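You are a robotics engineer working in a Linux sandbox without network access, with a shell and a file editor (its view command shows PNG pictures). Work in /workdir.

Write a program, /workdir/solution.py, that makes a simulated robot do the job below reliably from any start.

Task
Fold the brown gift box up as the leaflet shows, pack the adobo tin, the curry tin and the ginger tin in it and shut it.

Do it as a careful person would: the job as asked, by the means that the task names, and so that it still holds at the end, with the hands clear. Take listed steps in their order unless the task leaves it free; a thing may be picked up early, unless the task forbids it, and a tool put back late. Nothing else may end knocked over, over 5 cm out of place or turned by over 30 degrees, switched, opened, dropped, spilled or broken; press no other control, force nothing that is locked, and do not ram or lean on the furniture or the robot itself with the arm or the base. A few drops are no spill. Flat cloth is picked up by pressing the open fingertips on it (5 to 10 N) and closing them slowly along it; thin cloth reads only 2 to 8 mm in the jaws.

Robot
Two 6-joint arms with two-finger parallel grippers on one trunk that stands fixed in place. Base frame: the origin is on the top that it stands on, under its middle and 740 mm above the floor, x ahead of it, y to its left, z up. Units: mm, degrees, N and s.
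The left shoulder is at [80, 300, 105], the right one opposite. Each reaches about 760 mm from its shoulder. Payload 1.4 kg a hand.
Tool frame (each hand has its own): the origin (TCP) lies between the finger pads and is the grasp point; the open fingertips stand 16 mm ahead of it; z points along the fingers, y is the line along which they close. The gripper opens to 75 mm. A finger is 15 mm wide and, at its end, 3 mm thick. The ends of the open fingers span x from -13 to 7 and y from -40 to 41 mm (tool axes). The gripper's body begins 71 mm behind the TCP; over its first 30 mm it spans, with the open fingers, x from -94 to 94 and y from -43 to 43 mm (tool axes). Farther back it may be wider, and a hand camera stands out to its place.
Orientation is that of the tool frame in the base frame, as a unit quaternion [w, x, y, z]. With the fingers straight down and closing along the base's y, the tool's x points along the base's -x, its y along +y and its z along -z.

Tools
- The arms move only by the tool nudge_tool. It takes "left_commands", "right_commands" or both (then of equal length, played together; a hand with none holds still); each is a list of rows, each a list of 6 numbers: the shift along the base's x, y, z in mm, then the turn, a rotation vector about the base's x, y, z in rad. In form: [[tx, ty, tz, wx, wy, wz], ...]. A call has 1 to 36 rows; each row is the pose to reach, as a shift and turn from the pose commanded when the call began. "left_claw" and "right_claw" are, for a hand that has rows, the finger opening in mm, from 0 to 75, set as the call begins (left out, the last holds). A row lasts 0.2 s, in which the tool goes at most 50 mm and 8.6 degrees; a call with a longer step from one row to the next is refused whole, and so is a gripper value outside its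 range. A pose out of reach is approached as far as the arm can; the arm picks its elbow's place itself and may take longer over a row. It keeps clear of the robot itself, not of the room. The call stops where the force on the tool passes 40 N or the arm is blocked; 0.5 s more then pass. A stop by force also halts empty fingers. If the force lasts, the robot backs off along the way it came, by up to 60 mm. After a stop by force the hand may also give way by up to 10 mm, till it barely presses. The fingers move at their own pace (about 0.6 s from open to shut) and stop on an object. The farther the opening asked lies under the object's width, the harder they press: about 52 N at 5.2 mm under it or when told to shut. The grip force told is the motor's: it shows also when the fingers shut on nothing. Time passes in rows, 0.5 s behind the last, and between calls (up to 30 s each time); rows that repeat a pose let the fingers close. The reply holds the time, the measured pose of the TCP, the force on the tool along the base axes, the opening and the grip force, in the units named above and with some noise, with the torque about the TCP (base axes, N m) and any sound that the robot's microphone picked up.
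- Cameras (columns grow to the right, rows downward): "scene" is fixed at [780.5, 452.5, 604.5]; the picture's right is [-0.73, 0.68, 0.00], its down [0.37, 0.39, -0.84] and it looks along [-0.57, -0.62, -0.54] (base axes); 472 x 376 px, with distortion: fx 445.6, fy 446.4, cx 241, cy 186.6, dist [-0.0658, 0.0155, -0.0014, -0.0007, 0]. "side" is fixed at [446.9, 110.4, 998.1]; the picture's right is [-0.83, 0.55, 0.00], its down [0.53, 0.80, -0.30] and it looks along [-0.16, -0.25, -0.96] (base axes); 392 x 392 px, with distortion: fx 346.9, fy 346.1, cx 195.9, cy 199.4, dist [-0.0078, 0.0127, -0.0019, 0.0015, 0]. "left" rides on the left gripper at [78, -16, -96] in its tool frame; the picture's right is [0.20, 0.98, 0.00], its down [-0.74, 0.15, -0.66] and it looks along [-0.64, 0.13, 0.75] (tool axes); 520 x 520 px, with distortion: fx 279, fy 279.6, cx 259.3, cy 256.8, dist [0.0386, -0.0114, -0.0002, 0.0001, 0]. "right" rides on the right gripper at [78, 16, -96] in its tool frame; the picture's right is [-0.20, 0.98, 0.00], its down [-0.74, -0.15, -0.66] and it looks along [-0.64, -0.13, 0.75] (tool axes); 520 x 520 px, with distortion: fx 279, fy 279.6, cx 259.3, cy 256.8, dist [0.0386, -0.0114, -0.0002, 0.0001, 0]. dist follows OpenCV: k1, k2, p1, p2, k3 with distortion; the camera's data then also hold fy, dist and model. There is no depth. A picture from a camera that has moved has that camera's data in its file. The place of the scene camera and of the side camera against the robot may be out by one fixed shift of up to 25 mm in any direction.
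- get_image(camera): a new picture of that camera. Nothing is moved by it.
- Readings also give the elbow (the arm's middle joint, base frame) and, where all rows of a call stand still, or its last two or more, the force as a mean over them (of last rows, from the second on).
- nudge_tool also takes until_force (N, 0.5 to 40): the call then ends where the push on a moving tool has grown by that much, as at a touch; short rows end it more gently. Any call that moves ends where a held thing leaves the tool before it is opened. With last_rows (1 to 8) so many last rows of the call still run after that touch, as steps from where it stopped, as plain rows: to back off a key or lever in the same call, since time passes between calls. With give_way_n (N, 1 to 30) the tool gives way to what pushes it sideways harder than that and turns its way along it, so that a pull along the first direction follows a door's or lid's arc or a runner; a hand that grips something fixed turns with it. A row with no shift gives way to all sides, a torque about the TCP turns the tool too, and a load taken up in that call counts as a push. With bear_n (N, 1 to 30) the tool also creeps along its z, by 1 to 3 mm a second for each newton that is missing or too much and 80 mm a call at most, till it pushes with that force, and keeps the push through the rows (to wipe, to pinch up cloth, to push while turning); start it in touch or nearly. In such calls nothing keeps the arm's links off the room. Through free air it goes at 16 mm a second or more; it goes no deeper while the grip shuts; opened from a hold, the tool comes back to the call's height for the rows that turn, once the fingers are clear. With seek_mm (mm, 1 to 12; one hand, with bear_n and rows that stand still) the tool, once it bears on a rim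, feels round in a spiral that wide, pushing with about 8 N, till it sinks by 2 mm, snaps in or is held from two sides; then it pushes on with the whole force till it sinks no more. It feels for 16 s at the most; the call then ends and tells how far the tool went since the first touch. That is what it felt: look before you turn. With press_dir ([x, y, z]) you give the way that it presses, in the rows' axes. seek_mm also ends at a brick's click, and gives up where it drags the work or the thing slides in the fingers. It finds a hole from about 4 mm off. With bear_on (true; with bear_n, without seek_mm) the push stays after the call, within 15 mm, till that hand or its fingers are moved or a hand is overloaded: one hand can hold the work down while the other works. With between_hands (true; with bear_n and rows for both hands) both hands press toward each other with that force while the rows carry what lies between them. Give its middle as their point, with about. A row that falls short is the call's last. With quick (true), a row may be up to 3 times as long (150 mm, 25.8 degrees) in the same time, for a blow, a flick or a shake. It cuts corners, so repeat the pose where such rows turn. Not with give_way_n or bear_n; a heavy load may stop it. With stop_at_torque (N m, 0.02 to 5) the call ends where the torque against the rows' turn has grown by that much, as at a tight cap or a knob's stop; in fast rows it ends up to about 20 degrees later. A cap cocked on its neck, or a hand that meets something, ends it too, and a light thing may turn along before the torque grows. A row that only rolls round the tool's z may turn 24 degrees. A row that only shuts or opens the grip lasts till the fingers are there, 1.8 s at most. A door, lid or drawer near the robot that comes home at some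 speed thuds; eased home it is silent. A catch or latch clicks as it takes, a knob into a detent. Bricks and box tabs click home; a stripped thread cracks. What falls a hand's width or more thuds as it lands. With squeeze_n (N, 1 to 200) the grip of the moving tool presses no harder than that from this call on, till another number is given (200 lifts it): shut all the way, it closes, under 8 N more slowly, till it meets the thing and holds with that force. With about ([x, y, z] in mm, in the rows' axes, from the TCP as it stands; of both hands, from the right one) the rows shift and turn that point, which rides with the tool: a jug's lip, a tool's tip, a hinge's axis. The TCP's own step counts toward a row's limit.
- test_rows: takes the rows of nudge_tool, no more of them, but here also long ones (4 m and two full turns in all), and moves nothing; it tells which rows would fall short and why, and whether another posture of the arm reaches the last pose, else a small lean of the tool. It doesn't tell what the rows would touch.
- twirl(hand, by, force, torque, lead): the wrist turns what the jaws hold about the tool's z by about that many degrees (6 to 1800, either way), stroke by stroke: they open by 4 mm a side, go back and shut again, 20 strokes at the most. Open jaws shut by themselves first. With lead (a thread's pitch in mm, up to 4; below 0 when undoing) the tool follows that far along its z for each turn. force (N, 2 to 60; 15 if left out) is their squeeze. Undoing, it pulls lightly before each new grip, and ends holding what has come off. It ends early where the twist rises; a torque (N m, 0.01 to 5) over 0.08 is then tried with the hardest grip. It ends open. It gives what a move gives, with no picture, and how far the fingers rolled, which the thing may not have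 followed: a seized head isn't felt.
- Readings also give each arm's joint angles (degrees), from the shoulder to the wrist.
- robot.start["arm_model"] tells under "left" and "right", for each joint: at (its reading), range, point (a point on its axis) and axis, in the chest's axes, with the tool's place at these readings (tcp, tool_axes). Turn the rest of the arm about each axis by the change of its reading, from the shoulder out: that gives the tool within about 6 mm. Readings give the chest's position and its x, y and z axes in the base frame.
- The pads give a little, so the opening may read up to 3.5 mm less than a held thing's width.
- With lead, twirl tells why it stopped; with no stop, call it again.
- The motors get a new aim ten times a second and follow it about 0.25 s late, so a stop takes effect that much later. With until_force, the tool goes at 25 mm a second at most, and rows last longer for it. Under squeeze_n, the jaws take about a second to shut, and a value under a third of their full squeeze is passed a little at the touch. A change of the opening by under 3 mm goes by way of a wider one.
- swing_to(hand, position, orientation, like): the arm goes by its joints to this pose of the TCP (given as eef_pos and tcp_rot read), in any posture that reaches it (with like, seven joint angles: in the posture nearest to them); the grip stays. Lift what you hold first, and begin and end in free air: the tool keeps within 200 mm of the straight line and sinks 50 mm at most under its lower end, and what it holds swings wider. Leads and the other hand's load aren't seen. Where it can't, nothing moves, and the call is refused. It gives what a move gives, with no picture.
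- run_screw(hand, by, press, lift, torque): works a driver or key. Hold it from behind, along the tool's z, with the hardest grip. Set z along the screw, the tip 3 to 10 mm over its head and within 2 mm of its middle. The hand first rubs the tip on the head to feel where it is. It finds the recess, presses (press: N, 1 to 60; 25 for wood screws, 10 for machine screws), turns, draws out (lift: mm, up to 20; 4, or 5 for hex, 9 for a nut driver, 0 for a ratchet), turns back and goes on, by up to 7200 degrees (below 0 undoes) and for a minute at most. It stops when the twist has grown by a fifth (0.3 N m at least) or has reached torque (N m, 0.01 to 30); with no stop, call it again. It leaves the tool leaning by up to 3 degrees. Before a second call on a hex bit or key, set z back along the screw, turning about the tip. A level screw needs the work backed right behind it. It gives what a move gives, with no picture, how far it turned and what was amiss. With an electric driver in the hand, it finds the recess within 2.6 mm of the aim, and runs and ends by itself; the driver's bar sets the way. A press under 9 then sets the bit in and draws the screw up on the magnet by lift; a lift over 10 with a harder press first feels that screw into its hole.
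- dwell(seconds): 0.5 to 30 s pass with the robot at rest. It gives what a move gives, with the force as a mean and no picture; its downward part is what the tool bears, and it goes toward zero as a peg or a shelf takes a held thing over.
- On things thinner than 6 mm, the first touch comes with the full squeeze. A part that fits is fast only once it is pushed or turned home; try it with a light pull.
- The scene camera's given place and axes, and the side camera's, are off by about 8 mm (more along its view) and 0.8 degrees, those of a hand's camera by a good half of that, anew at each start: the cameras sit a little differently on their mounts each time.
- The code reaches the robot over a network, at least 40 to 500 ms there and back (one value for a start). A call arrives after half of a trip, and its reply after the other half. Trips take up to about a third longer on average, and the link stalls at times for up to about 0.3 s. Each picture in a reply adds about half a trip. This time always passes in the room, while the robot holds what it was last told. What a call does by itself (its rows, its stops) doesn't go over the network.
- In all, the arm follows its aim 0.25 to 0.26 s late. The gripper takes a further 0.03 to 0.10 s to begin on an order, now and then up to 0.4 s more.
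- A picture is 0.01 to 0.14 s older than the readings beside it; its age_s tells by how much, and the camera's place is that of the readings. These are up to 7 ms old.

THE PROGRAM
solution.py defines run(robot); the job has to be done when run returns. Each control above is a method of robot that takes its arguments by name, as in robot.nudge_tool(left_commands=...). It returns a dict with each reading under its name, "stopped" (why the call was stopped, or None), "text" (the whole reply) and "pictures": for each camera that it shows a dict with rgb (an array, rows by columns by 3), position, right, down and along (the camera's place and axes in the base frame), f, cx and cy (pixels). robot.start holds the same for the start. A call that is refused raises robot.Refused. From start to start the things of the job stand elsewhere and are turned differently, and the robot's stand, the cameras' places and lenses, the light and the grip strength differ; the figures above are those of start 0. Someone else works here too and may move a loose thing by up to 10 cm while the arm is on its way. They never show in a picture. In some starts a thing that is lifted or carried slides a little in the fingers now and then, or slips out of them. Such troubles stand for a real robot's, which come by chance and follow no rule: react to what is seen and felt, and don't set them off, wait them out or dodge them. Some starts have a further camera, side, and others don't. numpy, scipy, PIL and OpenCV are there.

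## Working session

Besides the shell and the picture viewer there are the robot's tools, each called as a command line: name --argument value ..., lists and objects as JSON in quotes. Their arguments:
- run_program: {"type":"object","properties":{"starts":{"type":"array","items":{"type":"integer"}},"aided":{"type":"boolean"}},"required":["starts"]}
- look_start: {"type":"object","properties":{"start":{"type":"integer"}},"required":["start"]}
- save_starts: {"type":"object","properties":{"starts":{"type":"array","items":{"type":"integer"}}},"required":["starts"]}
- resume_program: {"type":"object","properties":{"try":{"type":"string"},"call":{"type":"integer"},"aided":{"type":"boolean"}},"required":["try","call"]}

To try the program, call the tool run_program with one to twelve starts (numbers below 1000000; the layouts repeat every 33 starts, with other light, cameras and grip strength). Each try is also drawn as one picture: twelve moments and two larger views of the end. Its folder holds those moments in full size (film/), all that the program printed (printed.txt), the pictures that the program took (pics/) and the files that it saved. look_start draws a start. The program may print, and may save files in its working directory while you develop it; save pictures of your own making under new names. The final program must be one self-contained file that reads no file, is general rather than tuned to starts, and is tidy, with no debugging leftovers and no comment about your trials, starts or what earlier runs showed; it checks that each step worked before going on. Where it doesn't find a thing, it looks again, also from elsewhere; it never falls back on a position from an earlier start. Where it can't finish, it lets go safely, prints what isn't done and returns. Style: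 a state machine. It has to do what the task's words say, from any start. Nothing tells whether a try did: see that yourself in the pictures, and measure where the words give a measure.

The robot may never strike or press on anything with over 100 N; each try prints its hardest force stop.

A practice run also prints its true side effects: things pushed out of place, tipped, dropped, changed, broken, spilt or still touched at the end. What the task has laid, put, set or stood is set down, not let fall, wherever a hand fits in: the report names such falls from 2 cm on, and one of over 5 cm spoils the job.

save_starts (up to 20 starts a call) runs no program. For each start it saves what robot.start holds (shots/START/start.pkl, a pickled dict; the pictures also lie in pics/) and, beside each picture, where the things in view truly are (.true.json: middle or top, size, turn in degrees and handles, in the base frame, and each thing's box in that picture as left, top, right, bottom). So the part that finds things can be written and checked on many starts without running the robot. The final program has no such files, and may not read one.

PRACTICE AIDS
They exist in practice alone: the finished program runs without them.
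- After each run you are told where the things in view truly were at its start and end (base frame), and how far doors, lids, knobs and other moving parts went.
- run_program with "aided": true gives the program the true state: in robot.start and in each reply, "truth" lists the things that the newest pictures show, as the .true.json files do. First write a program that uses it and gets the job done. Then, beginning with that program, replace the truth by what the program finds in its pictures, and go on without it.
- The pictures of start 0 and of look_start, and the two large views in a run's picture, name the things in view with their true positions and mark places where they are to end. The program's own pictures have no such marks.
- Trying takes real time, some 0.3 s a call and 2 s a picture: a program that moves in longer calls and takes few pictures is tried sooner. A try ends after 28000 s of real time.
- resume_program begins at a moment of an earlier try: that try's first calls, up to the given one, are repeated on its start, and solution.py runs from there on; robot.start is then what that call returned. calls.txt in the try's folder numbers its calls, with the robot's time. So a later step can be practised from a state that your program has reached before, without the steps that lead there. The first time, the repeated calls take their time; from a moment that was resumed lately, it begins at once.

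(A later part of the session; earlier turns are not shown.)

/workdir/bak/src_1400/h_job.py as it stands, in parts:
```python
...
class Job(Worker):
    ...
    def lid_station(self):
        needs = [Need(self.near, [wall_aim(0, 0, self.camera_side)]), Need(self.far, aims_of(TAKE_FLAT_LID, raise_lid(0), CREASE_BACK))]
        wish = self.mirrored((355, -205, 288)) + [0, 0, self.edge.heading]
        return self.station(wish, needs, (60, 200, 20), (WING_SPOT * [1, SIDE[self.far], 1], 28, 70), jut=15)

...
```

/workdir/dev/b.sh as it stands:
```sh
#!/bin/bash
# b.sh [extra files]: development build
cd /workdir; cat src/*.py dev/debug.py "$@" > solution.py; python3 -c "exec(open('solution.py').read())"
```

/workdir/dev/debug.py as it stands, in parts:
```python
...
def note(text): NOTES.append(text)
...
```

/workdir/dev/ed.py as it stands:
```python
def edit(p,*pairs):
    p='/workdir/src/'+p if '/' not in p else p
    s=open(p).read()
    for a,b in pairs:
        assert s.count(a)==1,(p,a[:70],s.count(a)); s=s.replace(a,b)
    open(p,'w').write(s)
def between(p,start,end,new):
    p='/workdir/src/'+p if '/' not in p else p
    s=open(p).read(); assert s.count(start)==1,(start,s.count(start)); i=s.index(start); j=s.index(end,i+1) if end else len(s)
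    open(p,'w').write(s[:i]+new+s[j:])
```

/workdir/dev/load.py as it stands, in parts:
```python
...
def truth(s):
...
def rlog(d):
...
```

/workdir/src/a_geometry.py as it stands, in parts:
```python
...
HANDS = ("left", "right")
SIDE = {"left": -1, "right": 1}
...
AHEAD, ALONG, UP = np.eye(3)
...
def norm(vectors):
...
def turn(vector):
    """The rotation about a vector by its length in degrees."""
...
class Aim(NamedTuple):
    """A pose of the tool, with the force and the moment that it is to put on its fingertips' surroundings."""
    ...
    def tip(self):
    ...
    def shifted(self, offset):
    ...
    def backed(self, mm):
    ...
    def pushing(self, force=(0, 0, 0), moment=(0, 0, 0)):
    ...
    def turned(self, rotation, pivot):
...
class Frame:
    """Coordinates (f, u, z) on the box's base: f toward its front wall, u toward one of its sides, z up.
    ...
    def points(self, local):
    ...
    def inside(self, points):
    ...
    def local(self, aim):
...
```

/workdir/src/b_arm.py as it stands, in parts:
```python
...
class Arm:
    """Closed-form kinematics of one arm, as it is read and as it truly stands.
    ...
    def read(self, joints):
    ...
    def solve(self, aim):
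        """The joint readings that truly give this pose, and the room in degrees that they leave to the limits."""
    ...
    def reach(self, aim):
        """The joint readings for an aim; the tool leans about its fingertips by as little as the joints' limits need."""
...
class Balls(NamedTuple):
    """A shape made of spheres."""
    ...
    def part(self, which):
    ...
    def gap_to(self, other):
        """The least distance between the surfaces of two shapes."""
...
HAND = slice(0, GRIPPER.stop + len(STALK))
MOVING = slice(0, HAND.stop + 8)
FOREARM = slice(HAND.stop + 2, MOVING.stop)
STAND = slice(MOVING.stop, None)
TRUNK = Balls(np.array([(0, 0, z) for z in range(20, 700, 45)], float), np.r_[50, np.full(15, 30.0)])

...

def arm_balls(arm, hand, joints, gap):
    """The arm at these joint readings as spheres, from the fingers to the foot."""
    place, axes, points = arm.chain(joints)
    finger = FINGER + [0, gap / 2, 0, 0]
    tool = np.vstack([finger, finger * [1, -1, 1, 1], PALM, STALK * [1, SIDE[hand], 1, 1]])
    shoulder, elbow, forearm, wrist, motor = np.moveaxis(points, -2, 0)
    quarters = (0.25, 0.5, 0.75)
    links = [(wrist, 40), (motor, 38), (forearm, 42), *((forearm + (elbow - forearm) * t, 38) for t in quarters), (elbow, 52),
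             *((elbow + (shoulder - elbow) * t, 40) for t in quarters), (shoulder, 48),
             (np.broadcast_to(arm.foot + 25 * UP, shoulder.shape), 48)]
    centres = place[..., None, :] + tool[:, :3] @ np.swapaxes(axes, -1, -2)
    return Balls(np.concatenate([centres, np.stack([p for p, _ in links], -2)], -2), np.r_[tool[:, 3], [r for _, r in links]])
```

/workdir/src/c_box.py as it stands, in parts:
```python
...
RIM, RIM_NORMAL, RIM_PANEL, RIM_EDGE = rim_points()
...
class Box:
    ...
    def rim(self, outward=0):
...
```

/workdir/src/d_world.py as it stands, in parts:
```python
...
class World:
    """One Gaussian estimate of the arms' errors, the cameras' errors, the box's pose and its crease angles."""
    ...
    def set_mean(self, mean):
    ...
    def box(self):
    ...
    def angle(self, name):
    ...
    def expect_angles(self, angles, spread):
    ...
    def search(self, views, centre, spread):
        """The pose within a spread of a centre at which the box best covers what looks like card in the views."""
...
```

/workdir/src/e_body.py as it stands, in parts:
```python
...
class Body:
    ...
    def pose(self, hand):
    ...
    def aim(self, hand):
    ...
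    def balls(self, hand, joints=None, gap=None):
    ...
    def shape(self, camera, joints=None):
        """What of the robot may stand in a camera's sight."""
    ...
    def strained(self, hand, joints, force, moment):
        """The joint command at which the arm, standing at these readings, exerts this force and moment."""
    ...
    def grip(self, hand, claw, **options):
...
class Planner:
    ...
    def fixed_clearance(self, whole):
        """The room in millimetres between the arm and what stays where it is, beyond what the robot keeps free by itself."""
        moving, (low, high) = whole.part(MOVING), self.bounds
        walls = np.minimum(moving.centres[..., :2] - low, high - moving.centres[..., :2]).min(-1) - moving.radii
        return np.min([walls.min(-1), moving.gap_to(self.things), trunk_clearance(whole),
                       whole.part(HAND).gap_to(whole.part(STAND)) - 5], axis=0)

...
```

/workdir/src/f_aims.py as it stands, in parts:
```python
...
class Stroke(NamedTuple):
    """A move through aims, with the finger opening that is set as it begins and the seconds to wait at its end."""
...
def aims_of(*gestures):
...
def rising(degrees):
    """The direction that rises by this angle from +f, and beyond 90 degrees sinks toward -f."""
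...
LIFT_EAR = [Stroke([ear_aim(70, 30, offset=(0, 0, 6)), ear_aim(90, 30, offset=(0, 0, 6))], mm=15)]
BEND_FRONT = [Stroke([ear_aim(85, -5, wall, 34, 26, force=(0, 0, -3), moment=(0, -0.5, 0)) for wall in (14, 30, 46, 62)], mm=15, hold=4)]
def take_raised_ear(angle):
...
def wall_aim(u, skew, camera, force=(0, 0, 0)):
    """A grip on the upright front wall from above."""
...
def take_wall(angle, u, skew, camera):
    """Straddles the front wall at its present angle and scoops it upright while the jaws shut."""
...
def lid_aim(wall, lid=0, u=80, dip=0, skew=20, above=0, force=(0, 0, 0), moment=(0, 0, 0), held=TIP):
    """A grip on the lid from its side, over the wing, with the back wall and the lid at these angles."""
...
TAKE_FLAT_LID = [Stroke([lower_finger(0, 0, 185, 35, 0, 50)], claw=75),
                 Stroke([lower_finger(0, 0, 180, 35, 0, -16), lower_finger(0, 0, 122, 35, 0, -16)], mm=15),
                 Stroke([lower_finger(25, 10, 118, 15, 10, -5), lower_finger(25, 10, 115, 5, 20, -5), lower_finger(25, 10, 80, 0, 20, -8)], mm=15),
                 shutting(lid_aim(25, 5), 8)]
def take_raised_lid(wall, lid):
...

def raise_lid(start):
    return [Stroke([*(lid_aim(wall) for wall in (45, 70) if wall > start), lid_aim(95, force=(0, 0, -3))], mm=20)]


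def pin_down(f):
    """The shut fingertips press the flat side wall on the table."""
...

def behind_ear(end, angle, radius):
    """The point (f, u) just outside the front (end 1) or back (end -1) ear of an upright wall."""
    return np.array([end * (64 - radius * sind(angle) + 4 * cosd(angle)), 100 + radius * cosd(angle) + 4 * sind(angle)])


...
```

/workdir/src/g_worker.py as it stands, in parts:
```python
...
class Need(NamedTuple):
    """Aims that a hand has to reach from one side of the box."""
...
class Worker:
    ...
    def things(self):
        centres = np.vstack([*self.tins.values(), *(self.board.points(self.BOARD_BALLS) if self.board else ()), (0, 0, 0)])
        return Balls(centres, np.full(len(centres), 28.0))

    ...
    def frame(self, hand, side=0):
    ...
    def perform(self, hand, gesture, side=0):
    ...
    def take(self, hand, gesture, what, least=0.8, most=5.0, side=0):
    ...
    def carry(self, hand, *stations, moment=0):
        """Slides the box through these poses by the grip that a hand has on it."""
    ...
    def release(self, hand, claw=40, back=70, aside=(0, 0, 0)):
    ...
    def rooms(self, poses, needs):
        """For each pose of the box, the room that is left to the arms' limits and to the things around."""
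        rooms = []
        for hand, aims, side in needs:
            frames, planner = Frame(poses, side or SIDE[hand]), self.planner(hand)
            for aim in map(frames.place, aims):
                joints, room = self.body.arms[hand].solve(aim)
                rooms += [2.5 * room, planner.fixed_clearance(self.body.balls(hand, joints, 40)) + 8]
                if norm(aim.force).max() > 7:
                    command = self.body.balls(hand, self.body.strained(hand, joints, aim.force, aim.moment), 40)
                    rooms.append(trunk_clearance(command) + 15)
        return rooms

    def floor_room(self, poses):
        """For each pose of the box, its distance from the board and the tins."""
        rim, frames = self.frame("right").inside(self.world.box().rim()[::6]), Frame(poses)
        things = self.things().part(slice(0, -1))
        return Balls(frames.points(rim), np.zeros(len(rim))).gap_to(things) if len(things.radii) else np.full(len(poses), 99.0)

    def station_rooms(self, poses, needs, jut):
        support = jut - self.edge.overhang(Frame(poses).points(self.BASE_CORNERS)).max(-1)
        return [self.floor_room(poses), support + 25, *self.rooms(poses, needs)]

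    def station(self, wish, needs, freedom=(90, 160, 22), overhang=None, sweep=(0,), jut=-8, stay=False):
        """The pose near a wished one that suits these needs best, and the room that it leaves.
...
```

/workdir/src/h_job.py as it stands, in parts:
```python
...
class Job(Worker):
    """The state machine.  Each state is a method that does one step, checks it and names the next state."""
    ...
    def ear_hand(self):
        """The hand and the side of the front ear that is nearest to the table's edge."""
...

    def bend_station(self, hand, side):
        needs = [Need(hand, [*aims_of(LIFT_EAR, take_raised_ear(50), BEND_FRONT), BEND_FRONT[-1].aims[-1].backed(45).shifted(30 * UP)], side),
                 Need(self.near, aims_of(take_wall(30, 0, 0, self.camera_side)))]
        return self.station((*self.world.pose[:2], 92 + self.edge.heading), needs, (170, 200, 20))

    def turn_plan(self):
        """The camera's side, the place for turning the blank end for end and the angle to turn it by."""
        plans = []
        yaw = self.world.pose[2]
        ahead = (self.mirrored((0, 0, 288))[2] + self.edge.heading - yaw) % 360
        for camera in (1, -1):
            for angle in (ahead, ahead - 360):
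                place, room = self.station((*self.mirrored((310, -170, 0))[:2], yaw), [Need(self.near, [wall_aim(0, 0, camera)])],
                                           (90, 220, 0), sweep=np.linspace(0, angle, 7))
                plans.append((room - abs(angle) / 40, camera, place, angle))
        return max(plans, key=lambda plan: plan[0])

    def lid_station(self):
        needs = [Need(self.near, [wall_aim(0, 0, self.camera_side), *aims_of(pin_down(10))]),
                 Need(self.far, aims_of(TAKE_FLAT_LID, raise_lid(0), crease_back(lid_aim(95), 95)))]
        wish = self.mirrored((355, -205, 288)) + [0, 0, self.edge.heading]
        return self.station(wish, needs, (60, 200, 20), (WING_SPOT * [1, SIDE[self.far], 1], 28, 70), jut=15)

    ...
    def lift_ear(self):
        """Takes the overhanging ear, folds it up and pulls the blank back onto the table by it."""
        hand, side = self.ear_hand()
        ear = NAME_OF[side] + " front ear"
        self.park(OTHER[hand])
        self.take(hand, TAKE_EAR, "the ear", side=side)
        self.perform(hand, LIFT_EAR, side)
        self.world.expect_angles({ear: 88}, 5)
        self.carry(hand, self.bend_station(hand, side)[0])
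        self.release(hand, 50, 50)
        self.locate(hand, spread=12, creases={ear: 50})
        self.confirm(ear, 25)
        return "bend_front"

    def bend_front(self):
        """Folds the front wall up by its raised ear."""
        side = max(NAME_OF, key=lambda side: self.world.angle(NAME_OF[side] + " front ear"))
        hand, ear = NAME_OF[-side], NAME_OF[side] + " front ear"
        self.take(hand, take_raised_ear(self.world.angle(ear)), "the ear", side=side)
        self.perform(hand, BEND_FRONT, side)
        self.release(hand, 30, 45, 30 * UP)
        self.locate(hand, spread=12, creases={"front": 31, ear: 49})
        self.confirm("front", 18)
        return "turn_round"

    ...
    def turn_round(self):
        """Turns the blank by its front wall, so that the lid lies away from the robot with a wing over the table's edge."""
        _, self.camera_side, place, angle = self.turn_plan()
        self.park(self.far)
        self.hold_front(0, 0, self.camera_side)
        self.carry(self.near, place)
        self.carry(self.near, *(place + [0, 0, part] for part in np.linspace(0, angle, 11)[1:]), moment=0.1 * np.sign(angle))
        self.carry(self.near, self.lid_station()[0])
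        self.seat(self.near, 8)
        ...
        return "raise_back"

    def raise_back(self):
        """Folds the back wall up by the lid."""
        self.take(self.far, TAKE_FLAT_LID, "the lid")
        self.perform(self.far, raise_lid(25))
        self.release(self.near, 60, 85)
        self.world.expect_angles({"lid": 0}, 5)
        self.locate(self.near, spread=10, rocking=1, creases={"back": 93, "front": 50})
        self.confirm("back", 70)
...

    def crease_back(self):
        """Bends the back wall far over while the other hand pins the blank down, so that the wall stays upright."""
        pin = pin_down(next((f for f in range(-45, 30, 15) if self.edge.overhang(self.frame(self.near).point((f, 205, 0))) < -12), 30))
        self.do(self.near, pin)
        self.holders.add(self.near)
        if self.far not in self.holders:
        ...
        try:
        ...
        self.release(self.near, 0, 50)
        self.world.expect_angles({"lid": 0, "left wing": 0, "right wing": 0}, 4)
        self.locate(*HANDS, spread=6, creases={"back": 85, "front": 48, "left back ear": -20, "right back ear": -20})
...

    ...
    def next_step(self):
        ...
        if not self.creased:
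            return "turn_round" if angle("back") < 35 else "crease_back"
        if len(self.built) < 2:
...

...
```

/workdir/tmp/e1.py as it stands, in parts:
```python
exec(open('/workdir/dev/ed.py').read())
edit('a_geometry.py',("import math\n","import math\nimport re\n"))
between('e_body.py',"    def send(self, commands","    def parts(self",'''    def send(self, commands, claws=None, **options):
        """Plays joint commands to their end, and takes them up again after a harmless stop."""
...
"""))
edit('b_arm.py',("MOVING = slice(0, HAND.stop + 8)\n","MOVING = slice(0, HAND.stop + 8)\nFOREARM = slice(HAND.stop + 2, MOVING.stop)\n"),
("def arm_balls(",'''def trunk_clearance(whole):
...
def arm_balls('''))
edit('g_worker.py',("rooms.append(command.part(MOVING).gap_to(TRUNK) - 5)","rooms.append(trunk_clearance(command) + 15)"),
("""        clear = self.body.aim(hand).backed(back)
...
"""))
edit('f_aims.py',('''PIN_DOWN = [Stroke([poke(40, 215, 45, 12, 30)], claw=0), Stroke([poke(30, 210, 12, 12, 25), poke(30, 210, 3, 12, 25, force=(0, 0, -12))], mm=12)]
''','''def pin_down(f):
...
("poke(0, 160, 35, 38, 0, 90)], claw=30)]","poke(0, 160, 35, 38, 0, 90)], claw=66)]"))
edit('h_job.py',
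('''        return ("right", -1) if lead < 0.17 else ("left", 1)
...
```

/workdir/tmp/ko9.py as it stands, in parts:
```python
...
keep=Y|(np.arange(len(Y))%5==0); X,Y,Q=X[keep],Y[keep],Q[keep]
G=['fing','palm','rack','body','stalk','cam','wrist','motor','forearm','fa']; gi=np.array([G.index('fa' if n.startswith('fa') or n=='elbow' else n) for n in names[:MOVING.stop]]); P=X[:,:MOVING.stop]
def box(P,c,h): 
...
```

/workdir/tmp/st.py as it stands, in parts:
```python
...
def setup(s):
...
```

```bash
cd /workdir; sed -i "s/n=='elbow' else n/n in('elbow','ua1') else n/" tmp/ko9.py; OMP_NUM_THREADS=1 python3 tmp/ko9.py | tail -n +3
```

```text
{'fing': np.float64(-4.0), 'palm': np.float64(-7.0), 'rack': np.float64(-10.0), 'body': np.float64(-14.0), 'stalk': np.float64(0.0), 'cam': np.float64(-2.0), 'wrist': np.float64(-10.0), 'motor': np.float64(-14.0), 'forearm': np.float64(5.0), 'fa': np.float64(0.0)} [  9.  52.  47.  68.  80.  40.  34. 123.  58.]
pole 43 [-16.3 -10.   -4.    0.3   2.8   8.3  25. ] OK [-11.   -3.6   3.4]
foot 94 [-12.8 -10.6  -5.7  -1.9   2.4   7.2   8.9] OK [-8.1 -2.5  4.4]
plate 113 [-19.4 -10.6  -5.4  -1.5   1.4   7.7  20.7] OK [-9.6 -4.7  3.3]
col 193 [-59.6 -21.6  -6.6  -1.    4.3  12.7  27.8] OK [-49.5  -6.   12.5]
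```

```bash
cd /workdir; python3 - <<'E'
exec(open('dev/ed.py').read())
between('b_arm.py','TRUNK = Balls(','def arm_balls','''# The trunk's pole and foot, and the plates under the arms.
FIXED = np.array([*((0, 0, z, 22) for z in range(100, 700, 32)), (0, 0, 10, 52), (0, 0, 50, 52),
                  *((68, side * y, 40, 34) for side in (-1, 1) for y in range(220, 381, 40))], float)
TRUNK = Balls(FIXED[:, :3], FIXED[:, 3])


def trunk_clearance(whole):
    """The room between an arm and the space that the robot keeps free round its trunk and its own foot."""
    return np.min([whole.part(MOVING).gap_to(TRUNK) - 8, whole.part(FOREARM).gap_to(TRUNK) - 18,
                   whole.part(HAND).gap_to(whole.part(STAND)) - 5], axis=0)


''')
edit('e_body.py',('''        return np.min([walls.min(-1), moving.gap_to(self.things), trunk_clearance(whole),
                       whole.part(HAND).gap_to(whole.part(STAND)) - 5], axis=0)''','''        return np.min([walls.min(-1), moving.gap_to(self.things), trunk_clearance(whole)], axis=0)'''))
E
cat > tmp/ko2.py <<'E'
exec(open('dev/load.py').read())
import re
ok=[]
for d in sorted(sum((glob.glob(f'runs/{int(r):03d}_*') for r in sys.argv[1:]),[])):
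    L=rlog(d); S=L['start']; arms={h:Arm(S['arm_model'][h],np.array(S['chest position'])) for h in HANDS}; w=World(arms); zero={h:Arm(S['arm_model'][h],np.array(S['chest position'])) for h in HANDS}; t=''
    for e in L['log']:
        if e['kind']!='nudge_tool': continue
        w.set_mean(e['mean']); m=re.search(r"(left|right) hand out of reach.*?\(row (\d+): (.*?);",e['reply']['text'])
        for h in HANDS:
            if h+'_commands' not in e['args']: continue
            r=np.array(e['args'][h+'_commands']); s=zero[h].read(e['sent'][0][h]); q=zero[h].solve(Aim(s.place+r[:,:3],turn(np.degrees(r[:,3:]))@s.axes))[0]
            c=trunk_clearance(arm_balls(arms[h],h,q,e['reply'][h+'_finger_gap']))
            if m and m[1]==h:
                if 'body' in m[3]: t+=f" {e['n']}:{c[int(m[2])-1]:.0f}"
            else: ok.append(c.min())
    print(d[5:],t)
print(np.sort(ok)[:60:3])
E
OMP_NUM_THREADS=1 python3 tmp/ko2.py 90 91
```

```text
090_start0  73:-16 76:-21 79:-21 82:-21
090_start24 
090_start3 
090_start9  118:-24 121:-19 124:-19
091_start1 
091_start12  113:3 114:1 121:-13 122:-21 138:-10 141:-25
091_start13  83:-10 84:-5 87:-7 90:-15 132:-11 133:-5 163:-27 164:-23 166:-23 167:-18 173:-38 200:-26 201:-27
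091_start16  111:-5 113:7 119:1 120:-8
091_start2 
091_start22  222:-24 223:-11 251:4
091_start27 
091_start31  110:-1 112:2 116:5 119:-0 120:-13
091_start4  140:-14 141:-27 152:-12 153:-11 164:-15 175:-15
091_start7  71:-18 148:-28 150:-12 154:-9 157:-19 184:-32 185:-21 210:-31
[-95.4 -79.2 -74.3 -67.5 -58.3 -52.  -47.1 -42.4 -40.6 -34.5 -29.5 -22.3 -21.3 -16.3 -14.1 -11.9 -10.5 -10.3  -9.8  -6.7]
```

```bash
cd /workdir; python3 - <<'E'
exec(open('dev/ed.py').read())
edit('b_arm.py',('gap_to(TRUNK) - 8, whole.part(FOREARM).gap_to(TRUNK) - 18','gap_to(TRUNK) - 12, whole.part(FOREARM).gap_to(TRUNK) - 22'))
between('f_aims.py','def raise_lid(start):','def behind_ear','''def loaded_lid(grip, wall, down, ahead):
    """A grip on the lid with a force that acts on the back wall's top, so that the lid's own crease stays straight."""
    force, top = np.array([ahead, 0, -down]), np.array([-64, grip.tip[1], 2]) + 60 * rising(180 - wall)
    return grip.pushing(force, np.cross(top - grip.tip, force) / 1000)


def raise_lid(start):
    return [Stroke([loaded_lid(lid_aim(wall), wall, down, ahead) for wall, down, ahead in ((45, 1, 2), (70, 3, 3), (92, 11, 3))
                    if wall > min(start, 80)], mm=20)]


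def crease_back(grip, push):
    """Swings a grip on the lid round the back wall's crease as far over as that goes, and back to upright."""
    start = 90 + math.degrees(math.atan2(*np.cross(grip.axes[:, 1], ALONG)[::2] * np.sign(grip.axes[0, 1])))

    def at(wall, down, ahead=0):
        return loaded_lid(grip.turned(turn(ALONG * (wall - start)), np.array([-64, 0, 2])), wall, down, ahead)
    return [Stroke([at(105, 12, 3), at(120, 12, 2), at(135, 12, 1), at(145, push)], mm=15, wait=45),
            Stroke([at(120, 7), at(100, 4), at(88, 2)], mm=20)]


''')
edit('h_job.py',
('''[wall_aim(0, 0, self.camera_side), *aims_of(pin_down(10))]),
                 Need(self.far, aims_of(TAKE_FLAT_LID, raise_lid(0), crease_back(lid_aim(95), 95)))]''',
'''[wall_aim(0, 0, self.camera_side)]),
                 Need(self.far, aims_of(TAKE_FLAT_LID, raise_lid(0), crease_back(lid_aim(92), 15)))]'''),
('''        self.take(self.far, TAKE_FLAT_LID, "the lid")
        self.perform(self.far, raise_lid(25))
''','''        back = self.world.angle("back")
        self.take(self.far, TAKE_FLAT_LID if back < 20 else take_raised_lid(back, self.world.angle("lid")), "the lid")
        self.perform(self.far, raise_lid(back))
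'''),
('creases={"back": 93, "front": 50}','creases={"back": 92, "front": 50}'),
('''            return "turn_round" if angle("back") < 35 else "crease_back"''','''            return "turn_round"'''),
('''        self.carry(self.near, place)
        self.carry(self.near, *(place + [0, 0, part] for part in np.linspace(0, angle, 11)[1:]), moment=0.1 * np.sign(angle))
''','''        if abs(angle) > 30:
            self.carry(self.near, place)
            self.carry(self.near, *(place + [0, 0, part] for part in np.linspace(0, angle, 11)[1:]), moment=0.1 * np.sign(angle))
'''))
between('h_job.py','    def crease_back(self):','        self.world.expect_angles({"lid": 0, "left wing"','''    def crease_back(self):
        """Bends the back wall far over for a while, so that it stays upright afterwards."""
        self.perform(self.far, crease_back(self.frame(self.far).local(self.body.pose(self.far)), 15))
        self.release(self.far, 60, 100)
''')
edit('g_worker.py',('''                    command = self.body.balls(hand, self.body.strained(hand, joints, aim.force, aim.moment), 40)
                    rooms.append(trunk_clearance(command) + 15)''','''                    command = self.body.strained(hand, joints, aim.force, aim.moment)
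                    rooms.append(trunk_clearance(self.body.balls(hand, command, 40)) + 12)'''))
E
python3 - <<'E'
exec(open('/workdir/dev/load.py').read())
for w in (70,92,100):
    g=lid_aim(w); print(w, 90 + math.degrees(math.atan2(*np.cross(g.axes[:, 1], ALONG)[::2] * np.sign(g.axes[0, 1]))), g.axes[:,1])
for a in aims_of(crease_back(lid_aim(92),15)): print(a.tip,a.force,(a.moment*100))
E
python3 tmp/lay.py; cat tmp/dry.py tmp/st.py tmp/why.py tmp/dryall.sh
```

```text
70 70.0 [0.9 0.  0.3]
92 92.0 [ 1. -0. -0.]
100 100.0 [ 1.   0.  -0.2]
[-27.   80.  140.1] [  3.   0. -12.] [  0.  -49.8  -0. ]
[  7.5  80.  125.8] [  2.   0. -12.] [  0.  -64.2  -0. ]
[ 37.1  80.  103.1] [  1.   0. -12.] [  0.  -76.3  -0. ]
[53.1 80.  84. ] [  0.   0. -15.] [   0. -102.   -0.]
[  7.5  80.  125.8] [ 0.  0. -7.] [  0. -29.  -0.]
[-39.2  80.  142.8] [ 0.  0. -4.] [ 0.  -5.8 -0. ]
[-69.   80.  144.9] [ 0.  0. -2.] [0.  0.6 0. ]
 0 box 286,-243 y59 | w 276,170 y49 | a 342,112 | c 276,170 | g 209,227  []
 1 box 246,-264 y110 | w 229,114 y130 | a 297,170 | c 229,114 | g 161,58  []
 2 box 234,-229 y122 | w 196,150 y-80 | a 109,135 | c 196,150 | g 283,165  []
 3 box 278,-218 y81 | w 216,120 y-76 | a 130,99 | c 216,120 | g 301,141  []
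 4 box 281,-108 y61 | w 235,278 y8 | a 248,191 | c 235,278 | g 222,365  []
 5 box 264,146 y64 | a 369,609 | c 285,635 | g 201,661  []
 6 box 292,-232 y83 | w 263,179 y-124 | a 190,228 | c 263,179 | g 336,130  []
 7 box 250,-202 y107 | w 167,100 y89 | a 255,99 | c 167,100 | g 79,101  []
 8 box 268,-195 y106 | w 225,160 y-94 | a 137,166 | c 225,160 | g 313,154  []
 9 box 244,203 y123 | w 207,524 y-140 | a 150,591 | c 207,524 | g 264,457  []
10 box 271,-209 y76 | w 259,224 y-175 | a 252,312 | c 259,224 | g 266,137  []
11 box 300,-229 y102 | w 240,115 y-68 | a 159,82 | c 240,115 | g 322,149  []
12 box 339,216 y98 | a 7,468 | c 95,475 | g 183,483  []
13 box 227,-177 y102 | w 248,159 y-148 | a 202,234 | c 248,159 | g 294,84  []
14 box 340,182 y88 | a 51,529 | c 130,569 | g 208,609  []
15 box 215,-47 y18 | w 358,279 y80 | a 445,263 | c 358,279 | g 272,295  []
16 box 340,205 y67 | a 162,615 | c 244,583 | g 325,550  []
17 box 271,-230 y127 | w 295,161 y-169 | a 278,247 | c 295,161 | g 311,74  []
18 box 239,163 y105 | a 222,677 | c 192,594 | g 162,511  []
19 box 288,-154 y107 | w 290,192 y77 | a 376,172 | c 290,192 | g 205,212  []
20 box 272,214 y88 | a 35,598 | c 119,625 | g 202,651  []
21 box 260,-312 y117 | w 198,120 y129 | a 267,176 | c 198,120 | g 130,65  []
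22 box 230,-318 y101 | w 228,104 y50 | a 296,48 | c 228,104 | g 161,161  []
23 box 294,-226 y107 | w 225,164 y-101 | a 139,182 | c 225,164 | g 311,147  []
24 box 325,6 y112 | w 234,385 y29 | a 277,308 | c 234,385 | g 192,462  []
25 box 281,190 y71 | a 116,598 | c 201,623 | g 285,648  []
26 box 300,-200 y79 | w 251,195 y-84 | a 164,186 | c 251,195 | g 339,204  []
27 box 265,-307 y125 | w 297,72 y119 | a 375,114 | c 297,72 | g 220,30  []
28 box 230,190 y123 | a 67,594 | c 148,627 | g 230,661  []
29 box 244,182 y64 | a 124,584 | c 193,639 | g 263,693  []
30 box 260,-222 y112 | w 220,94 y65 | a 300,56 | c 220,94 | g 141,132  []
31 box 242,239 y79 | a 69,613 | c 156,624 | g 244,635  []
32 box 248,128 y73 | a 366,592 | c 289,635 | g 213,679  []
__name__='x'; exec(open('tmp/st.py').read())
import traceback
Worker.check_grip=lambda *a,**k:None
Job.locate=lambda self,*h,**k:[self.world.expect_angles(k.get("creases") or {},3)]+[self.inspect(x,self.world.at["pose"]) for x in h]
_st=Job.sink_tabs
def _s(self,hand):
    try: _st(self,hand)
    except Trouble as e:
        if "click" not in str(e): raise
Job.sink_tabs=_s
Worker.look=lambda *a:1
Job.spot_tin=lambda self,views,name,centre,reach: centre
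_sn=Worker.station
def _n(self,*a,**k):
    out=_sn(self,*a,**k); ROOMS.append(f"{sys._getframe(1).f_code.co_name[:4]}{out[1]:.0f}"+(str(out[0].round().astype(int)) if os.environ.get('V') else '')); return out
Worker.station=_n
_re=Arm.reach
def _r(self,aim):
    q=_re(self,aim); LEAN[j.state]=max(LEAN.get(j.state,0),int(norm(turn_between(self.true(q).axes,aim.axes)))); return q
Arm.reach=_r
for s in map(int,sys.argv[1:]):
    j=setup(s); j.camera_side=SIDE[j.near]; j.state='drag_to_edge'; t=time.time(); ROOMS=[]; LEAN={}
    try:
        for h in HANDS: j.park(h)
        while j.state: j.state=getattr(j,j.state)()
        out='ok'
    except Trouble as e: out=f"{j.state} {e} {[f.name for f in traceback.extract_tb(e.__traceback__)[2:6]]}"
    print(s,out,' '.join(r for r in ROOMS if r[:4] not in('turn','ear_') and (os.environ.get('V') or int(r[4:])<12)),{k:v for k,v in LEAN.items() if v>2})
exec(open('dev/load.py').read()); exec(open('dev/fake.py').read())
def setup(s):
    S=shot(s); job=Job(Fake(S)); w=job.world; T=truth(s); b=T['brown gift box']
    w.expect_pose(np.r_[b['centre'][:2],b['yaw']],15,0.02)
    for c in job.fixed+list(HANDS): w.correct(job.views[c])
    job.tins={n:np.array(T[n]['centre']) for n in TINS}; P=np.array(list(job.tins.values())); a=unit(P[0]-P[2])
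    job.board=Frame((*P[1,:2],np.degrees(np.arctan2(a[1],a[0])))); job.calibrated=list(HANDS)
    if (w.pose[1]+P[1,1])/2>270: job.near,job.far=job.far,job.near
    job.edge=TableEdge.find([w.orient(v) for v in job.views.values()],w.box())
    return job
if __name__=='__main__':
    out={}
    for s in range(33):
        j=setup(s); out[s]=j.edge and (tuple(j.edge.outward),j.edge.distance); print(s,j.edge and (round(np.degrees(np.arctan2(*j.edge.outward[1::-1]))),round(j.edge.distance)),end='; ')
    pickle.dump(out,open('tmp/edge.pkl','wb'))
"""why.py start station_method [args] : rooms at the wished and the chosen pose"""
__name__='x'; exec(open('tmp/st.py').read())
_st=Worker.station
def st(self,wish,needs,*a,**k):
    out=_st(self,wish,needs,*a,**k)
    for tag,p in (('wish',np.array(wish,float)),('best',out[0])):
        bad=[]
        for n in needs:
            for i,aim in enumerate(n.aims):
                r=[float(x[0]) for x in self.rooms(p[None],[Need(n.hand,[aim],n.side)])]
                if min(r)<20: bad.append(f'{n.hand[0]}{i}:'+'/'.join(f'{x:.0f}' for x in r))
        print('  ',tag,p.round(),f'floor {self.floor_room(p[None])[0]:.0f}',' '.join(bad))
    return out
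Worker.station=st
for s in map(int,sys.argv[2:]):
    j=setup(s); j.camera_side=SIDE[j.near]; j.world.expect_pose(j.mirrored((320,-170,280)),1); j.world.expect_angles({'front':88},1); print(s,j.edge.distance.round()); eval('j.'+sys.argv[1])
#!/bin/bash
cd /workdir; export OMP_NUM_THREADS=1
python3 tmp/dry.py $(seq 0 2 32) > tmp/d0.txt 2>&1 & python3 tmp/dry.py $(seq 1 2 31) > tmp/d1.txt 2>&1; wait; cat tmp/d0.txt tmp/d1.txt | sort -n
```

```bash
cd /workdir; python3 - <<'E'
exec(open('dev/ed.py').read())
edit('f_aims.py',('90 + math.degrees(math.atan2(*np.cross(grip.axes[:, 1], ALONG)[::2] * np.sign(grip.axes[0, 1])))','math.degrees(math.atan2(-grip.axes[2, 0], grip.axes[0, 0]))'))
E
cat > tmp/board.py <<'E'
"""board.py RUN.. : when the board moved"""
exec(open('dev/load.py').read())
import re
for d in sorted(sum((glob.glob(f'runs/{int(r):03d}_*') for r in sys.argv[1:]),[])):
    L=rlog(d); st=[(int(a),b) for a,b in re.findall(r'== (\d+) (\w+)',open(d+'/notes.txt').read())]; last=None; t=''; box=None
    for e in L['log']:
        for x in e['reply'].get('truth') or []:
            if x['name']=='brown gift box': box=x
            if 'board' in x['name']:
                p=np.r_[x['centre'][:2],x['yaw']]
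                if last is not None and norm(p-last)>4: t+=f" {e['n']}({[b for a,b in st if a<e['n']][-1][:9]}){(p-last).astype(int)}@{box['centre'][0]:.0f},{box['centre'][1]:.0f},{box['yaw']:.0f}"
                if last is None or norm(p-last)>4: last=p
    if t: print(d[5:],t)
E
OMP_NUM_THREADS=1 python3 tmp/board.py 90 91; for s in 1 22 27 7; do echo "# $s"; grep -v "^   !!" runs/091_start$s/notes.txt | head -24 | cut -c1-110 | tr '\n' ';'; echo; done
```

```text
091_start1  182(fold_ears)[-13  25 -11]@373,-198,-47
091_start22  52(lift_ear)[-2  5  0]@342,-262,110 54(lift_ear)[16 29 14]@344,-206,81
091_start27  43(drag_to_e)[ -4  89 -26]@370,-48,160
# 1
== 0 survey;== 32 drag_to_edge;   station [ 323. -248.  110.] room 25;44 L 345,-250,110 e-3,0,0;   station [ 323. -247.  110.] room 25;56 L 319,-244,111 e-2,-0,-0;   station [ 322. -244.  111.] room 25;== 56 lift_ear;   station [ 364. -163.   87.] room -2;72 L 355,-157,89 e-2,-0,0 lfe=48/49;== 72 bend_front;87 L 335,-152,90 e-2,0,-1 fr=29/30;== 87 turn_round;   station [ 280. -225.  -89.] room 20;103 L 275,-227,271 e-2,0,0 fr=89/91;== 103 raise_back;117 L 277,-242,274 e-4,3,-2 fr=50/54 ba=91/88 li=-14/7;== 117 crease_back;   STOP 122 stopped in row 21 (left hand): the arm was blocked; the commanded pose is now the measured one;TROUBLE stopped in row 21 (left hand): the arm was blocked; the commanded pose is now the measured one @ creas;140 L 284,-242,274 e-2,1,0 ba=68 li=23/23;TROUBLE the crease 'back' stands at only 68 degrees @ crease_back confirm;== 140 recover;146 L 284,-242,274 e-2,1,0 ba=68/68;
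# 22
== 0 survey;== 33 drag_to_edge;   station [ 352. -266.  101.] room 18;45 L 360,-264,106 e10,0,-1;   station [ 341. -265.  106.] room 13;== 45 lift_ear;   station [ 364. -201.   80.] room -5;61 L 355,-205,82 e10,-0,-0 lfe=49/49;== 61 bend_front;76 L 326,-202,76 e11,0,-0 fr=30/30;== 76 turn_round;   station [ 360. -281.  -71.] room 11;92 L 354,-285,289 e10,-1,-1 fr=90/91;== 92 raise_back;   unseen f;108 L 364,-295,293 e11,0,-0 fr=56/54 ba=87/88 li=4/7;== 108 crease_back;   STOP 113 stopped in row 22 (left hand): the arm was blocked; the commanded pose is now the measured one;TROUBLE stopped in row 22 (left hand): the arm was blocked; the commanded pose is now the measured one @ creas;131 L 370,-293,291 e10,1,0 ba=81 lfe=48/44;== 131 fold_ears;   station [ 221. -298.  -89.] room 12;   unseen lbe;148 L 225,-300,271 e9,1,-0 fr=88/88 ba=81/76 lbe=-5/-1;
# 27
== 0 survey;== 32 drag_to_edge;   station [405.  -7. 124.] room -69;44 L 374,-48,160 e4,-0,-0;   station [ 380. -195.  160.] room -537;56 L 383,-191,152 e3,-0,-0;   station [ 381. -145.  152.] room -460;68 L 382,-148,153 e4,-0,-1;   station [ 381. -147.  153.] room -475;== 68 lift_ear;TROUBLE the place [ 577. -142.   69.] is out of reach @ lift_ear take do approach travel reach;== 68 recover;74 L 382,-148,153 e4,-0,-1;== 74 drag_to_edge;   station [ 381. -145.  153.] room -475;== 74 lift_ear;TROUBLE the place [ 577. -142.   69.] is out of reach @ lift_ear take do approach travel reach;== 75 recover;81 L 382,-148,153 e4,-0,-1;== 81 drag_to_edge;   station [ 381. -144.  153.] room -476;== 81 lift_ear;TROUBLE the place [ 577. -142.   69.] is out of reach @ lift_ear take do approach travel reach;== 82 recover;
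# 7
== 0 survey;== 32 drag_to_edge;   station [ 330. -216.  107.] room 25;44 L 342,-211,108 e-2,-4,-1;   station [ 328. -215.  108.] room 25;== 44 lift_ear;   station [ 216. -268.   91.] room -4;60 L 221,-261,93 e-2,-2,-1 lfe=50/50;== 60 bend_front;TROUBLE an arm fell short of its aim @ bend_front release move play send go_on;75 L 213,-249,92 e-2,-3,-1 fr=30/31;== 75 turn_round;   station [ 297. -215.  -85.] room 21;91 L 296,-211,275 e-1,-4,-1 fr=88/89;== 91 raise_back;105 L 289,-217,275 e-1,-2,-1 t2 fr=53/55 ba=85/87 li=11/7;== 105 crease_back;   unseen b lbe rbe;   unseen b lbe rbe;   unseen b lbe rbe;130 L 278,-222,279 e-1,-4,-1 ba=72/67 li=-2/28 lw=6/-0 rbe=-10/-1;TROUBLE the crease 'back' stands at only 72 degrees @ crease_back confirm;== 130 recover;136 L 278,-221,279 e-1,-3,-1 ba=66 li=29/28;
```

```bash
cd /workdir; cat dev/fake.py; time bash tmp/dryall.sh
```

```text
"""A kinematic stand-in for the robot: follows the rows exactly and returns the start's pictures."""
class Fake:
    class Refused(Exception): pass
    def __init__(self, S):
        self.start=S; self.arms={h:Arm(S['arm_model'][h],np.array(S['chest position'])) for h in HANDS}
        self.now={k:v for k,v in S.items() if k!='pictures'}; self.q={h:np.array(S[h+'_joint angles'])[Arm.JOINTS] for h in HANDS}; self.q0=dict(self.q); self.time=0; self.calls=0
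    def nudge_tool(self,**a):
        n=0
        for h in HANDS:
            rows=a.get(h+'_commands')
            if rows:
                p=self.arms[h].read(self.q[h]); r=np.array(rows[-1]); n=len(rows)
                self.q[h]=self.arms[h].solve(Aim(p.place+r[:3],turn(np.degrees(r[3:]))@p.axes))[0]
                j=np.zeros(7); j[Arm.JOINTS]=self.q[h]; self.now[h+'_joint angles']=j.tolist()
                if h+'_claw' in a: self.now[h+'_finger_gap']=a[h+'_claw']
        self.time+=.2*n+.8; self.calls+=1
        return dict(self.now,text='',stopped=None)
    def dwell(self,seconds): self.time+=seconds; return dict(self.now,text='',stopped=None)
    def get_image(self,camera):
        p=dict(self.start['pictures'][camera]); p['rgb']=p['rgb']*0
        if camera in HANDS:
            a,b=self.arms[camera].read(self.q0[camera]),self.arms[camera].read(self.q[camera]); T=b.axes@a.axes.T
            p['position']=b.place+T@(p['position']-a.place)
            for k in ('right','down','along'): p[k]=T@p[k]
        return {'pictures':{camera:p},'text':'','stopped':None}
0 ok  {}
1 ok bend-0 tuck8 {}
2 ok bend5 {}
3 ok bend2 tuck10 {}
4 ok  {}
5 ok  {}
6 ok  {}
7 ok bend-6 tuck7 {'bend_front': 3}
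8 ok bend6 {}
9 ok  {}
10 ok  {}
11 ok bend4 tuck8 {}
12 ok  {}
13 ok bend-5 tuck9 {}
14 ok  {}
15 turn_round the place [182.  33.  54.] is out of reach ['carry', 'move', 'line', '_r'] bend4 {'lift_ear': 6, 'turn_round': 13}
16 ok  {}
17 ok bend-6 tuck7 {'fold_wings': 3}
18 ok  {}
19 ok bend7 {}
20 ok  {}
21 ok bend4 {}
22 fold_ears there is no free way for the right arm ['present_side', 'park', 'travel', 'way'] bend-7 {'bend_front': 6}
23 ok bend8 {'turn_round': 3}
24 ok  {}
25 ok  {}
26 ok  {}
27 ok bend-9 {'lift_ear': 3, 'turn_round': 6}
28 ok  {}
29 ok  {}
30 fold_ears there is no free way for the right arm ['present_side', 'park', 'travel', 'way'] bend-3 {}
31 ok  {}
32 ok  {}
real	6m36.962s
user	12m38.459s
sys	0m10.233s
```

```bash
cd /workdir; cat > tmp/bend.py <<'E'
__name__='x'; exec(open('tmp/st.py').read())
for s in map(int,sys.argv[1:]):
    j=setup(s); j.camera_side=SIDE[j.near]; hand,side=j.ear_hand(); print(s,j.edge.distance,hand,side,j.near)
    N=[Need(hand,aims_of(LIFT_EAR),side),Need(hand,aims_of(take_raised_ear(50)),side),Need(hand,aims_of(BEND_FRONT),side),Need(hand,[BEND_FRONT[-1].aims[-1].backed(45).shifted(30 * UP)],side),Need(j.near, aims_of(take_wall(30, 0, 0, j.camera_side)))]
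    for yaw in (70,90,110):
        print('yaw',yaw,' floor/support/lift/take/bend/back/wall')
        for x in (240,280,320,360):
            P=np.array([(x,y,yaw) for y in (-320,-270,-220,-170)],float)
            R=np.array(j.station_rooms(P,[],-8)+[np.min(j.rooms(P,[n]),0) for n in N]).T
            print('  x',x,' | '.join('/'.join(f'{v:.0f}' if v<20 else '.' for v in r).ljust(24) for r in R))
E
OMP_NUM_THREADS=1 python3 tmp/bend.py 7
```

```text
7 411.0413684929472 right -1 right
yaw 70  floor/support/lift/take/bend/back/wall
  x 240 ./././-63/5/-7/.         | ./././-11/-44/-37/.      | ././././-107/-111/8      | -6/./././-61/-8/-23     
  x 280 ./././-62/./14/.         | ./././-9/-31/-57/.       | ././././-68/-98/10       | 0/./././-42/-43/-17     
  x 320 ./14/./-60/./7/.         | ./14/./-7/14/-46/.       | ./13/././-9/-69/11       | 12/13/././6/-37/-12     
  x 360 ./-26/./-58/././.        | ./-26/./-6/./-12/.       | ./-27/./././-26/12       | 13/-27/./././-6/-9      
yaw 90  floor/support/lift/take/bend/back/wall
  x 240 ./././-31/././.          | ./././-10/9/8/.          | ./././8/-54/-62/.        | -9/./././-72/-100/20    
  x 280 ./././-51/././.          | ./././-22/./3/.          | ./././-1/-4/-53/.        | -9/././17/-14/-73/.     
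  x 320 ./././-80/././.          | ./././-45/./19/.         | ./././-16/./-20/.        | -8/././5/./-32/.        
  x 360 ./5/./-204/././.         | ./5/./-97/././.          | ./5/./-52/././.          | 2/4/./-16/./15/.        
yaw 110  floor/support/lift/take/bend/back/wall
  x 240 ./././-61/././.          | ./././-38/././.          | ./././-21/15/-11/.       | -5/././-7/-8/-58/.      
  x 280 ./././-93/././.          | ./././-82/././.          | ./././-46/./13/.         | -4/././-28/./-18/.      
  x 320 ./14/./-237/././.        | ./14/./-157/././.        | ./14/./-96/././.         | -8/14/./-72/././.       
  x 360 ./-26/./-392/././.       | ./-26/./-313/././.       | ./-26/./-251/././.       | -2/-26/./-206/././19    
```

```bash
cd /workdir; python3 - <<'E'
exec(open('dev/ed.py').read())
between('h_job.py','    def bend_station(self','    def turn_plan','''    def regrip_station(self, hand, side):
        needs = [Need(hand, aims_of(LIFT_EAR, take_raised_ear(50)), side)]
        return self.station((*self.world.pose[:2], 90 + self.edge.heading), needs, (190, 200, 30))

    def bend_station(self, hand, side):
        work = [*aims_of(take_raised_ear(80)[-1:], BEND_FRONT), BEND_FRONT[-1].aims[-1].backed(45).shifted(30 * UP)]
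        needs = [Need(hand, work, side), Need(self.near, aims_of(take_wall(30, 0, 0, self.camera_side)))]
        return self.station(self.world.pose, needs, (120, 160, 25), stay=True)

''')
edit('h_job.py',('self.carry(hand, self.bend_station(hand, side)[0])\n        self.release(hand, 50, 50)','self.carry(hand, self.regrip_station(hand, side)[0])\n        self.release(hand, 50, 50)'),
('''        self.perform(hand, BEND_FRONT, side)''','''        self.carry(hand, self.bend_station(hand, side)[0])
        self.perform(hand, BEND_FRONT, side)'''))
E
(OMP_NUM_THREADS=1 V=1 python3 tmp/dry.py 7 22 & OMP_NUM_THREADS=1 V=1 python3 tmp/dry.py 13 17; wait) | cut -c1-400; OMP_NUM_THREADS=1 python3 tmp/why.py 'tuck_station()' 7 17
```

```text
7 ok regr25[ 305 -210   72] bend25[ 332 -265   91] lid_25[ 330 -218  -73] side25[ 304 -251  -95] side25[ 337 -100  -97] pack25[ 318 -136 -102] wing14[ 318 -136 -102] tuck5[ 345 -116  -92] {}
22 fold_ears there is no free way for the right arm ['present_side', 'park', 'travel', 'way'] regr21[ 130 -130  114] bend25[ 191 -205  137] lid_25[ 318 -280  285] side23[ 332 -271  263] {}
13 ok regr25[ 144 -130  111] bend25[ 191 -218  134] lid_25[ 331 -241  286] side25[ 314 -263  260] side25[ 331 -121  263] pack25[ 314 -140  254] wing14[ 314 -140  254] tuck9[ 363 -104  271] {}
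17 ok regr25[ 110 -110  118] bend25[ 186 -213  136] lid_25[ 317 -241  279] side25[ 283 -250  283] side25[ 342 -122  261] pack25[ 316 -121  252] wing14[ 316 -121  252] tuck8[ 337 -100  272] {'fold_wings': 3}
7 411.0
   wish [ 365. -150.  266.] floor 16 r0:25/-8 r0:108/12 l0:16/72 l7:75/19 l8:79/7 l9:72/7 l10:49/17
   best [ 368. -137.  268.] floor 13 r0:27/3 l0:19/65 l7:79/13 l8:82/3 l9:76/-0 l10:52/16
17 423.0
   wish [ 365. -150.  266.] floor -7 r0:25/-9 r0:109/12 l0:16/41 l6:67/6 l7:75/-17 l8:79/-25 l9:72/-13 l10:49/10
   best [ 379. -288.  272.] floor 77 l0:9/49 r0:27/1 r1:6/106 r2:3/154 r3:9/136
```

```bash
cd /workdir; python3 - <<'E'
exec(open('dev/load.py').read())
names={}
for s in range(33):
    T=truth(s)
    for n,t in T.items():
        if 'brown gift' in n or 'tin' in n: continue
        names.setdefault(n,[]).append((s,[int(v) for v in t['centre'][:2]],int(t['yaw'])))
    b=T['brown gift box']; F=Frame((*b['centre'][:2],b['yaw'])); r=F.points(np.c_[RIM,0*RIM[:,0]]); print(s,int(r[:,0].min()),end='; ')
print(names)
E
```

```text
0 -18; 1 -70; 2 -68; 3 -40; 4 -26; 5 -47; 6 -25; 7 -68; 8 -50; 9 -57; 10 -47; 11 -19; 12 20; 13 -92; 14 25; 15 -28; 16 25; 17 -22; 18 -79; 19 -30; 20 -42; 21 -50; 22 -89; 23 -24; 24 9; 25 -36; 26 -19; 27 -32; 28 -71; 29 -67; 30 -55; 31 -77; 32 -70; {}
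```

```bash
cd /workdir; python3 - <<'E'
exec(open('dev/ed.py').read())
between('g_worker.py','    def floor_room(self','    def station_rooms','''    def floor_room(self, poses):
        """For each pose of the box, its distance from the board, the tins and what may stand behind the robot."""
        rims = Frame(poses).points(self.frame("right").inside(self.world.box().rim()[::6]))
        return np.minimum(Balls(rims, np.zeros(rims.shape[1])).gap_to(self.things()), rims[..., 0].min(-1) + 50)

''')
edit('g_worker.py',('if self.board else ()), (0, 0, 0)])','if self.board else ()), (0, 0, -99)])'))
E
(OMP_NUM_THREADS=1 V=1 python3 tmp/dry.py 30 22 & OMP_NUM_THREADS=1 V=1 python3 tmp/dry.py 13 17; wait) | cut -c1-150
cat > tmp/x.py <<'E'

_cb = crease_back
_run = run
def run(robot):
    push = (11, 14, 17)[int(robot.start["right_eef_pos"][2] * 10) % 3]; note(f"push {push}")
    globals()["crease_back"] = lambda grip, p: _cb(grip, push)
    _run(robot)
SETBACKS = 1
_hs = Job.hold_side
def _stop(self): raise SystemError("first side done")
Job.hold_side = _stop
E
dev/b.sh tmp/x.py; python3 - <<'E'
import pickle
print([(s,int(pickle.load(open(f'/workdir/shots/{s}/start.pkl','rb'))["right_eef_pos"][2]*10)%3) for s in range(33)])
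E
```

```text
13 fold_ears there is no free way for the right arm ['present_side', 'park', 'travel', 'way'] regr13[ 307 -222   76] bend25[ 318 -272   93] lid_25[ 33
17 fold_ears there is no free way for the right arm ['present_side', 'park', 'travel', 'way'] regr14[ 295 -237   70] bend25[ 325 -302   82] lid_25[ 33
30 ok regr5[ 301 -246   77] bend25[ 328 -277   89] lid_25[ 344 -269  -73] side24[ 301 -280 -100] side21[ 342 -133 -103] pack25[ 311 -142 -116] wing14[
22 fold_ears there is no free way for the right arm ['present_side', 'park', 'travel', 'way'] regr9[ 303 -250   71] bend25[ 300 -299   86] lid_25[ 318
[(0, 0), (1, 1), (2, 0), (3, 2), (4, 1), (5, 2), (6, 1), (7, 2), (8, 2), (9, 0), (10, 0), (11, 0), (12, 1), (13, 0), (14, 1), (15, 0), (16, 1), (17, 0), (18, 2), (19, 1), (20, 0), (21, 0), (22, 0), (23, 0), (24, 1), (25, 0), (26, 2), (27, 2), (28, 0), (29, 2), (30, 1), (31, 0), (32, 0)]
```

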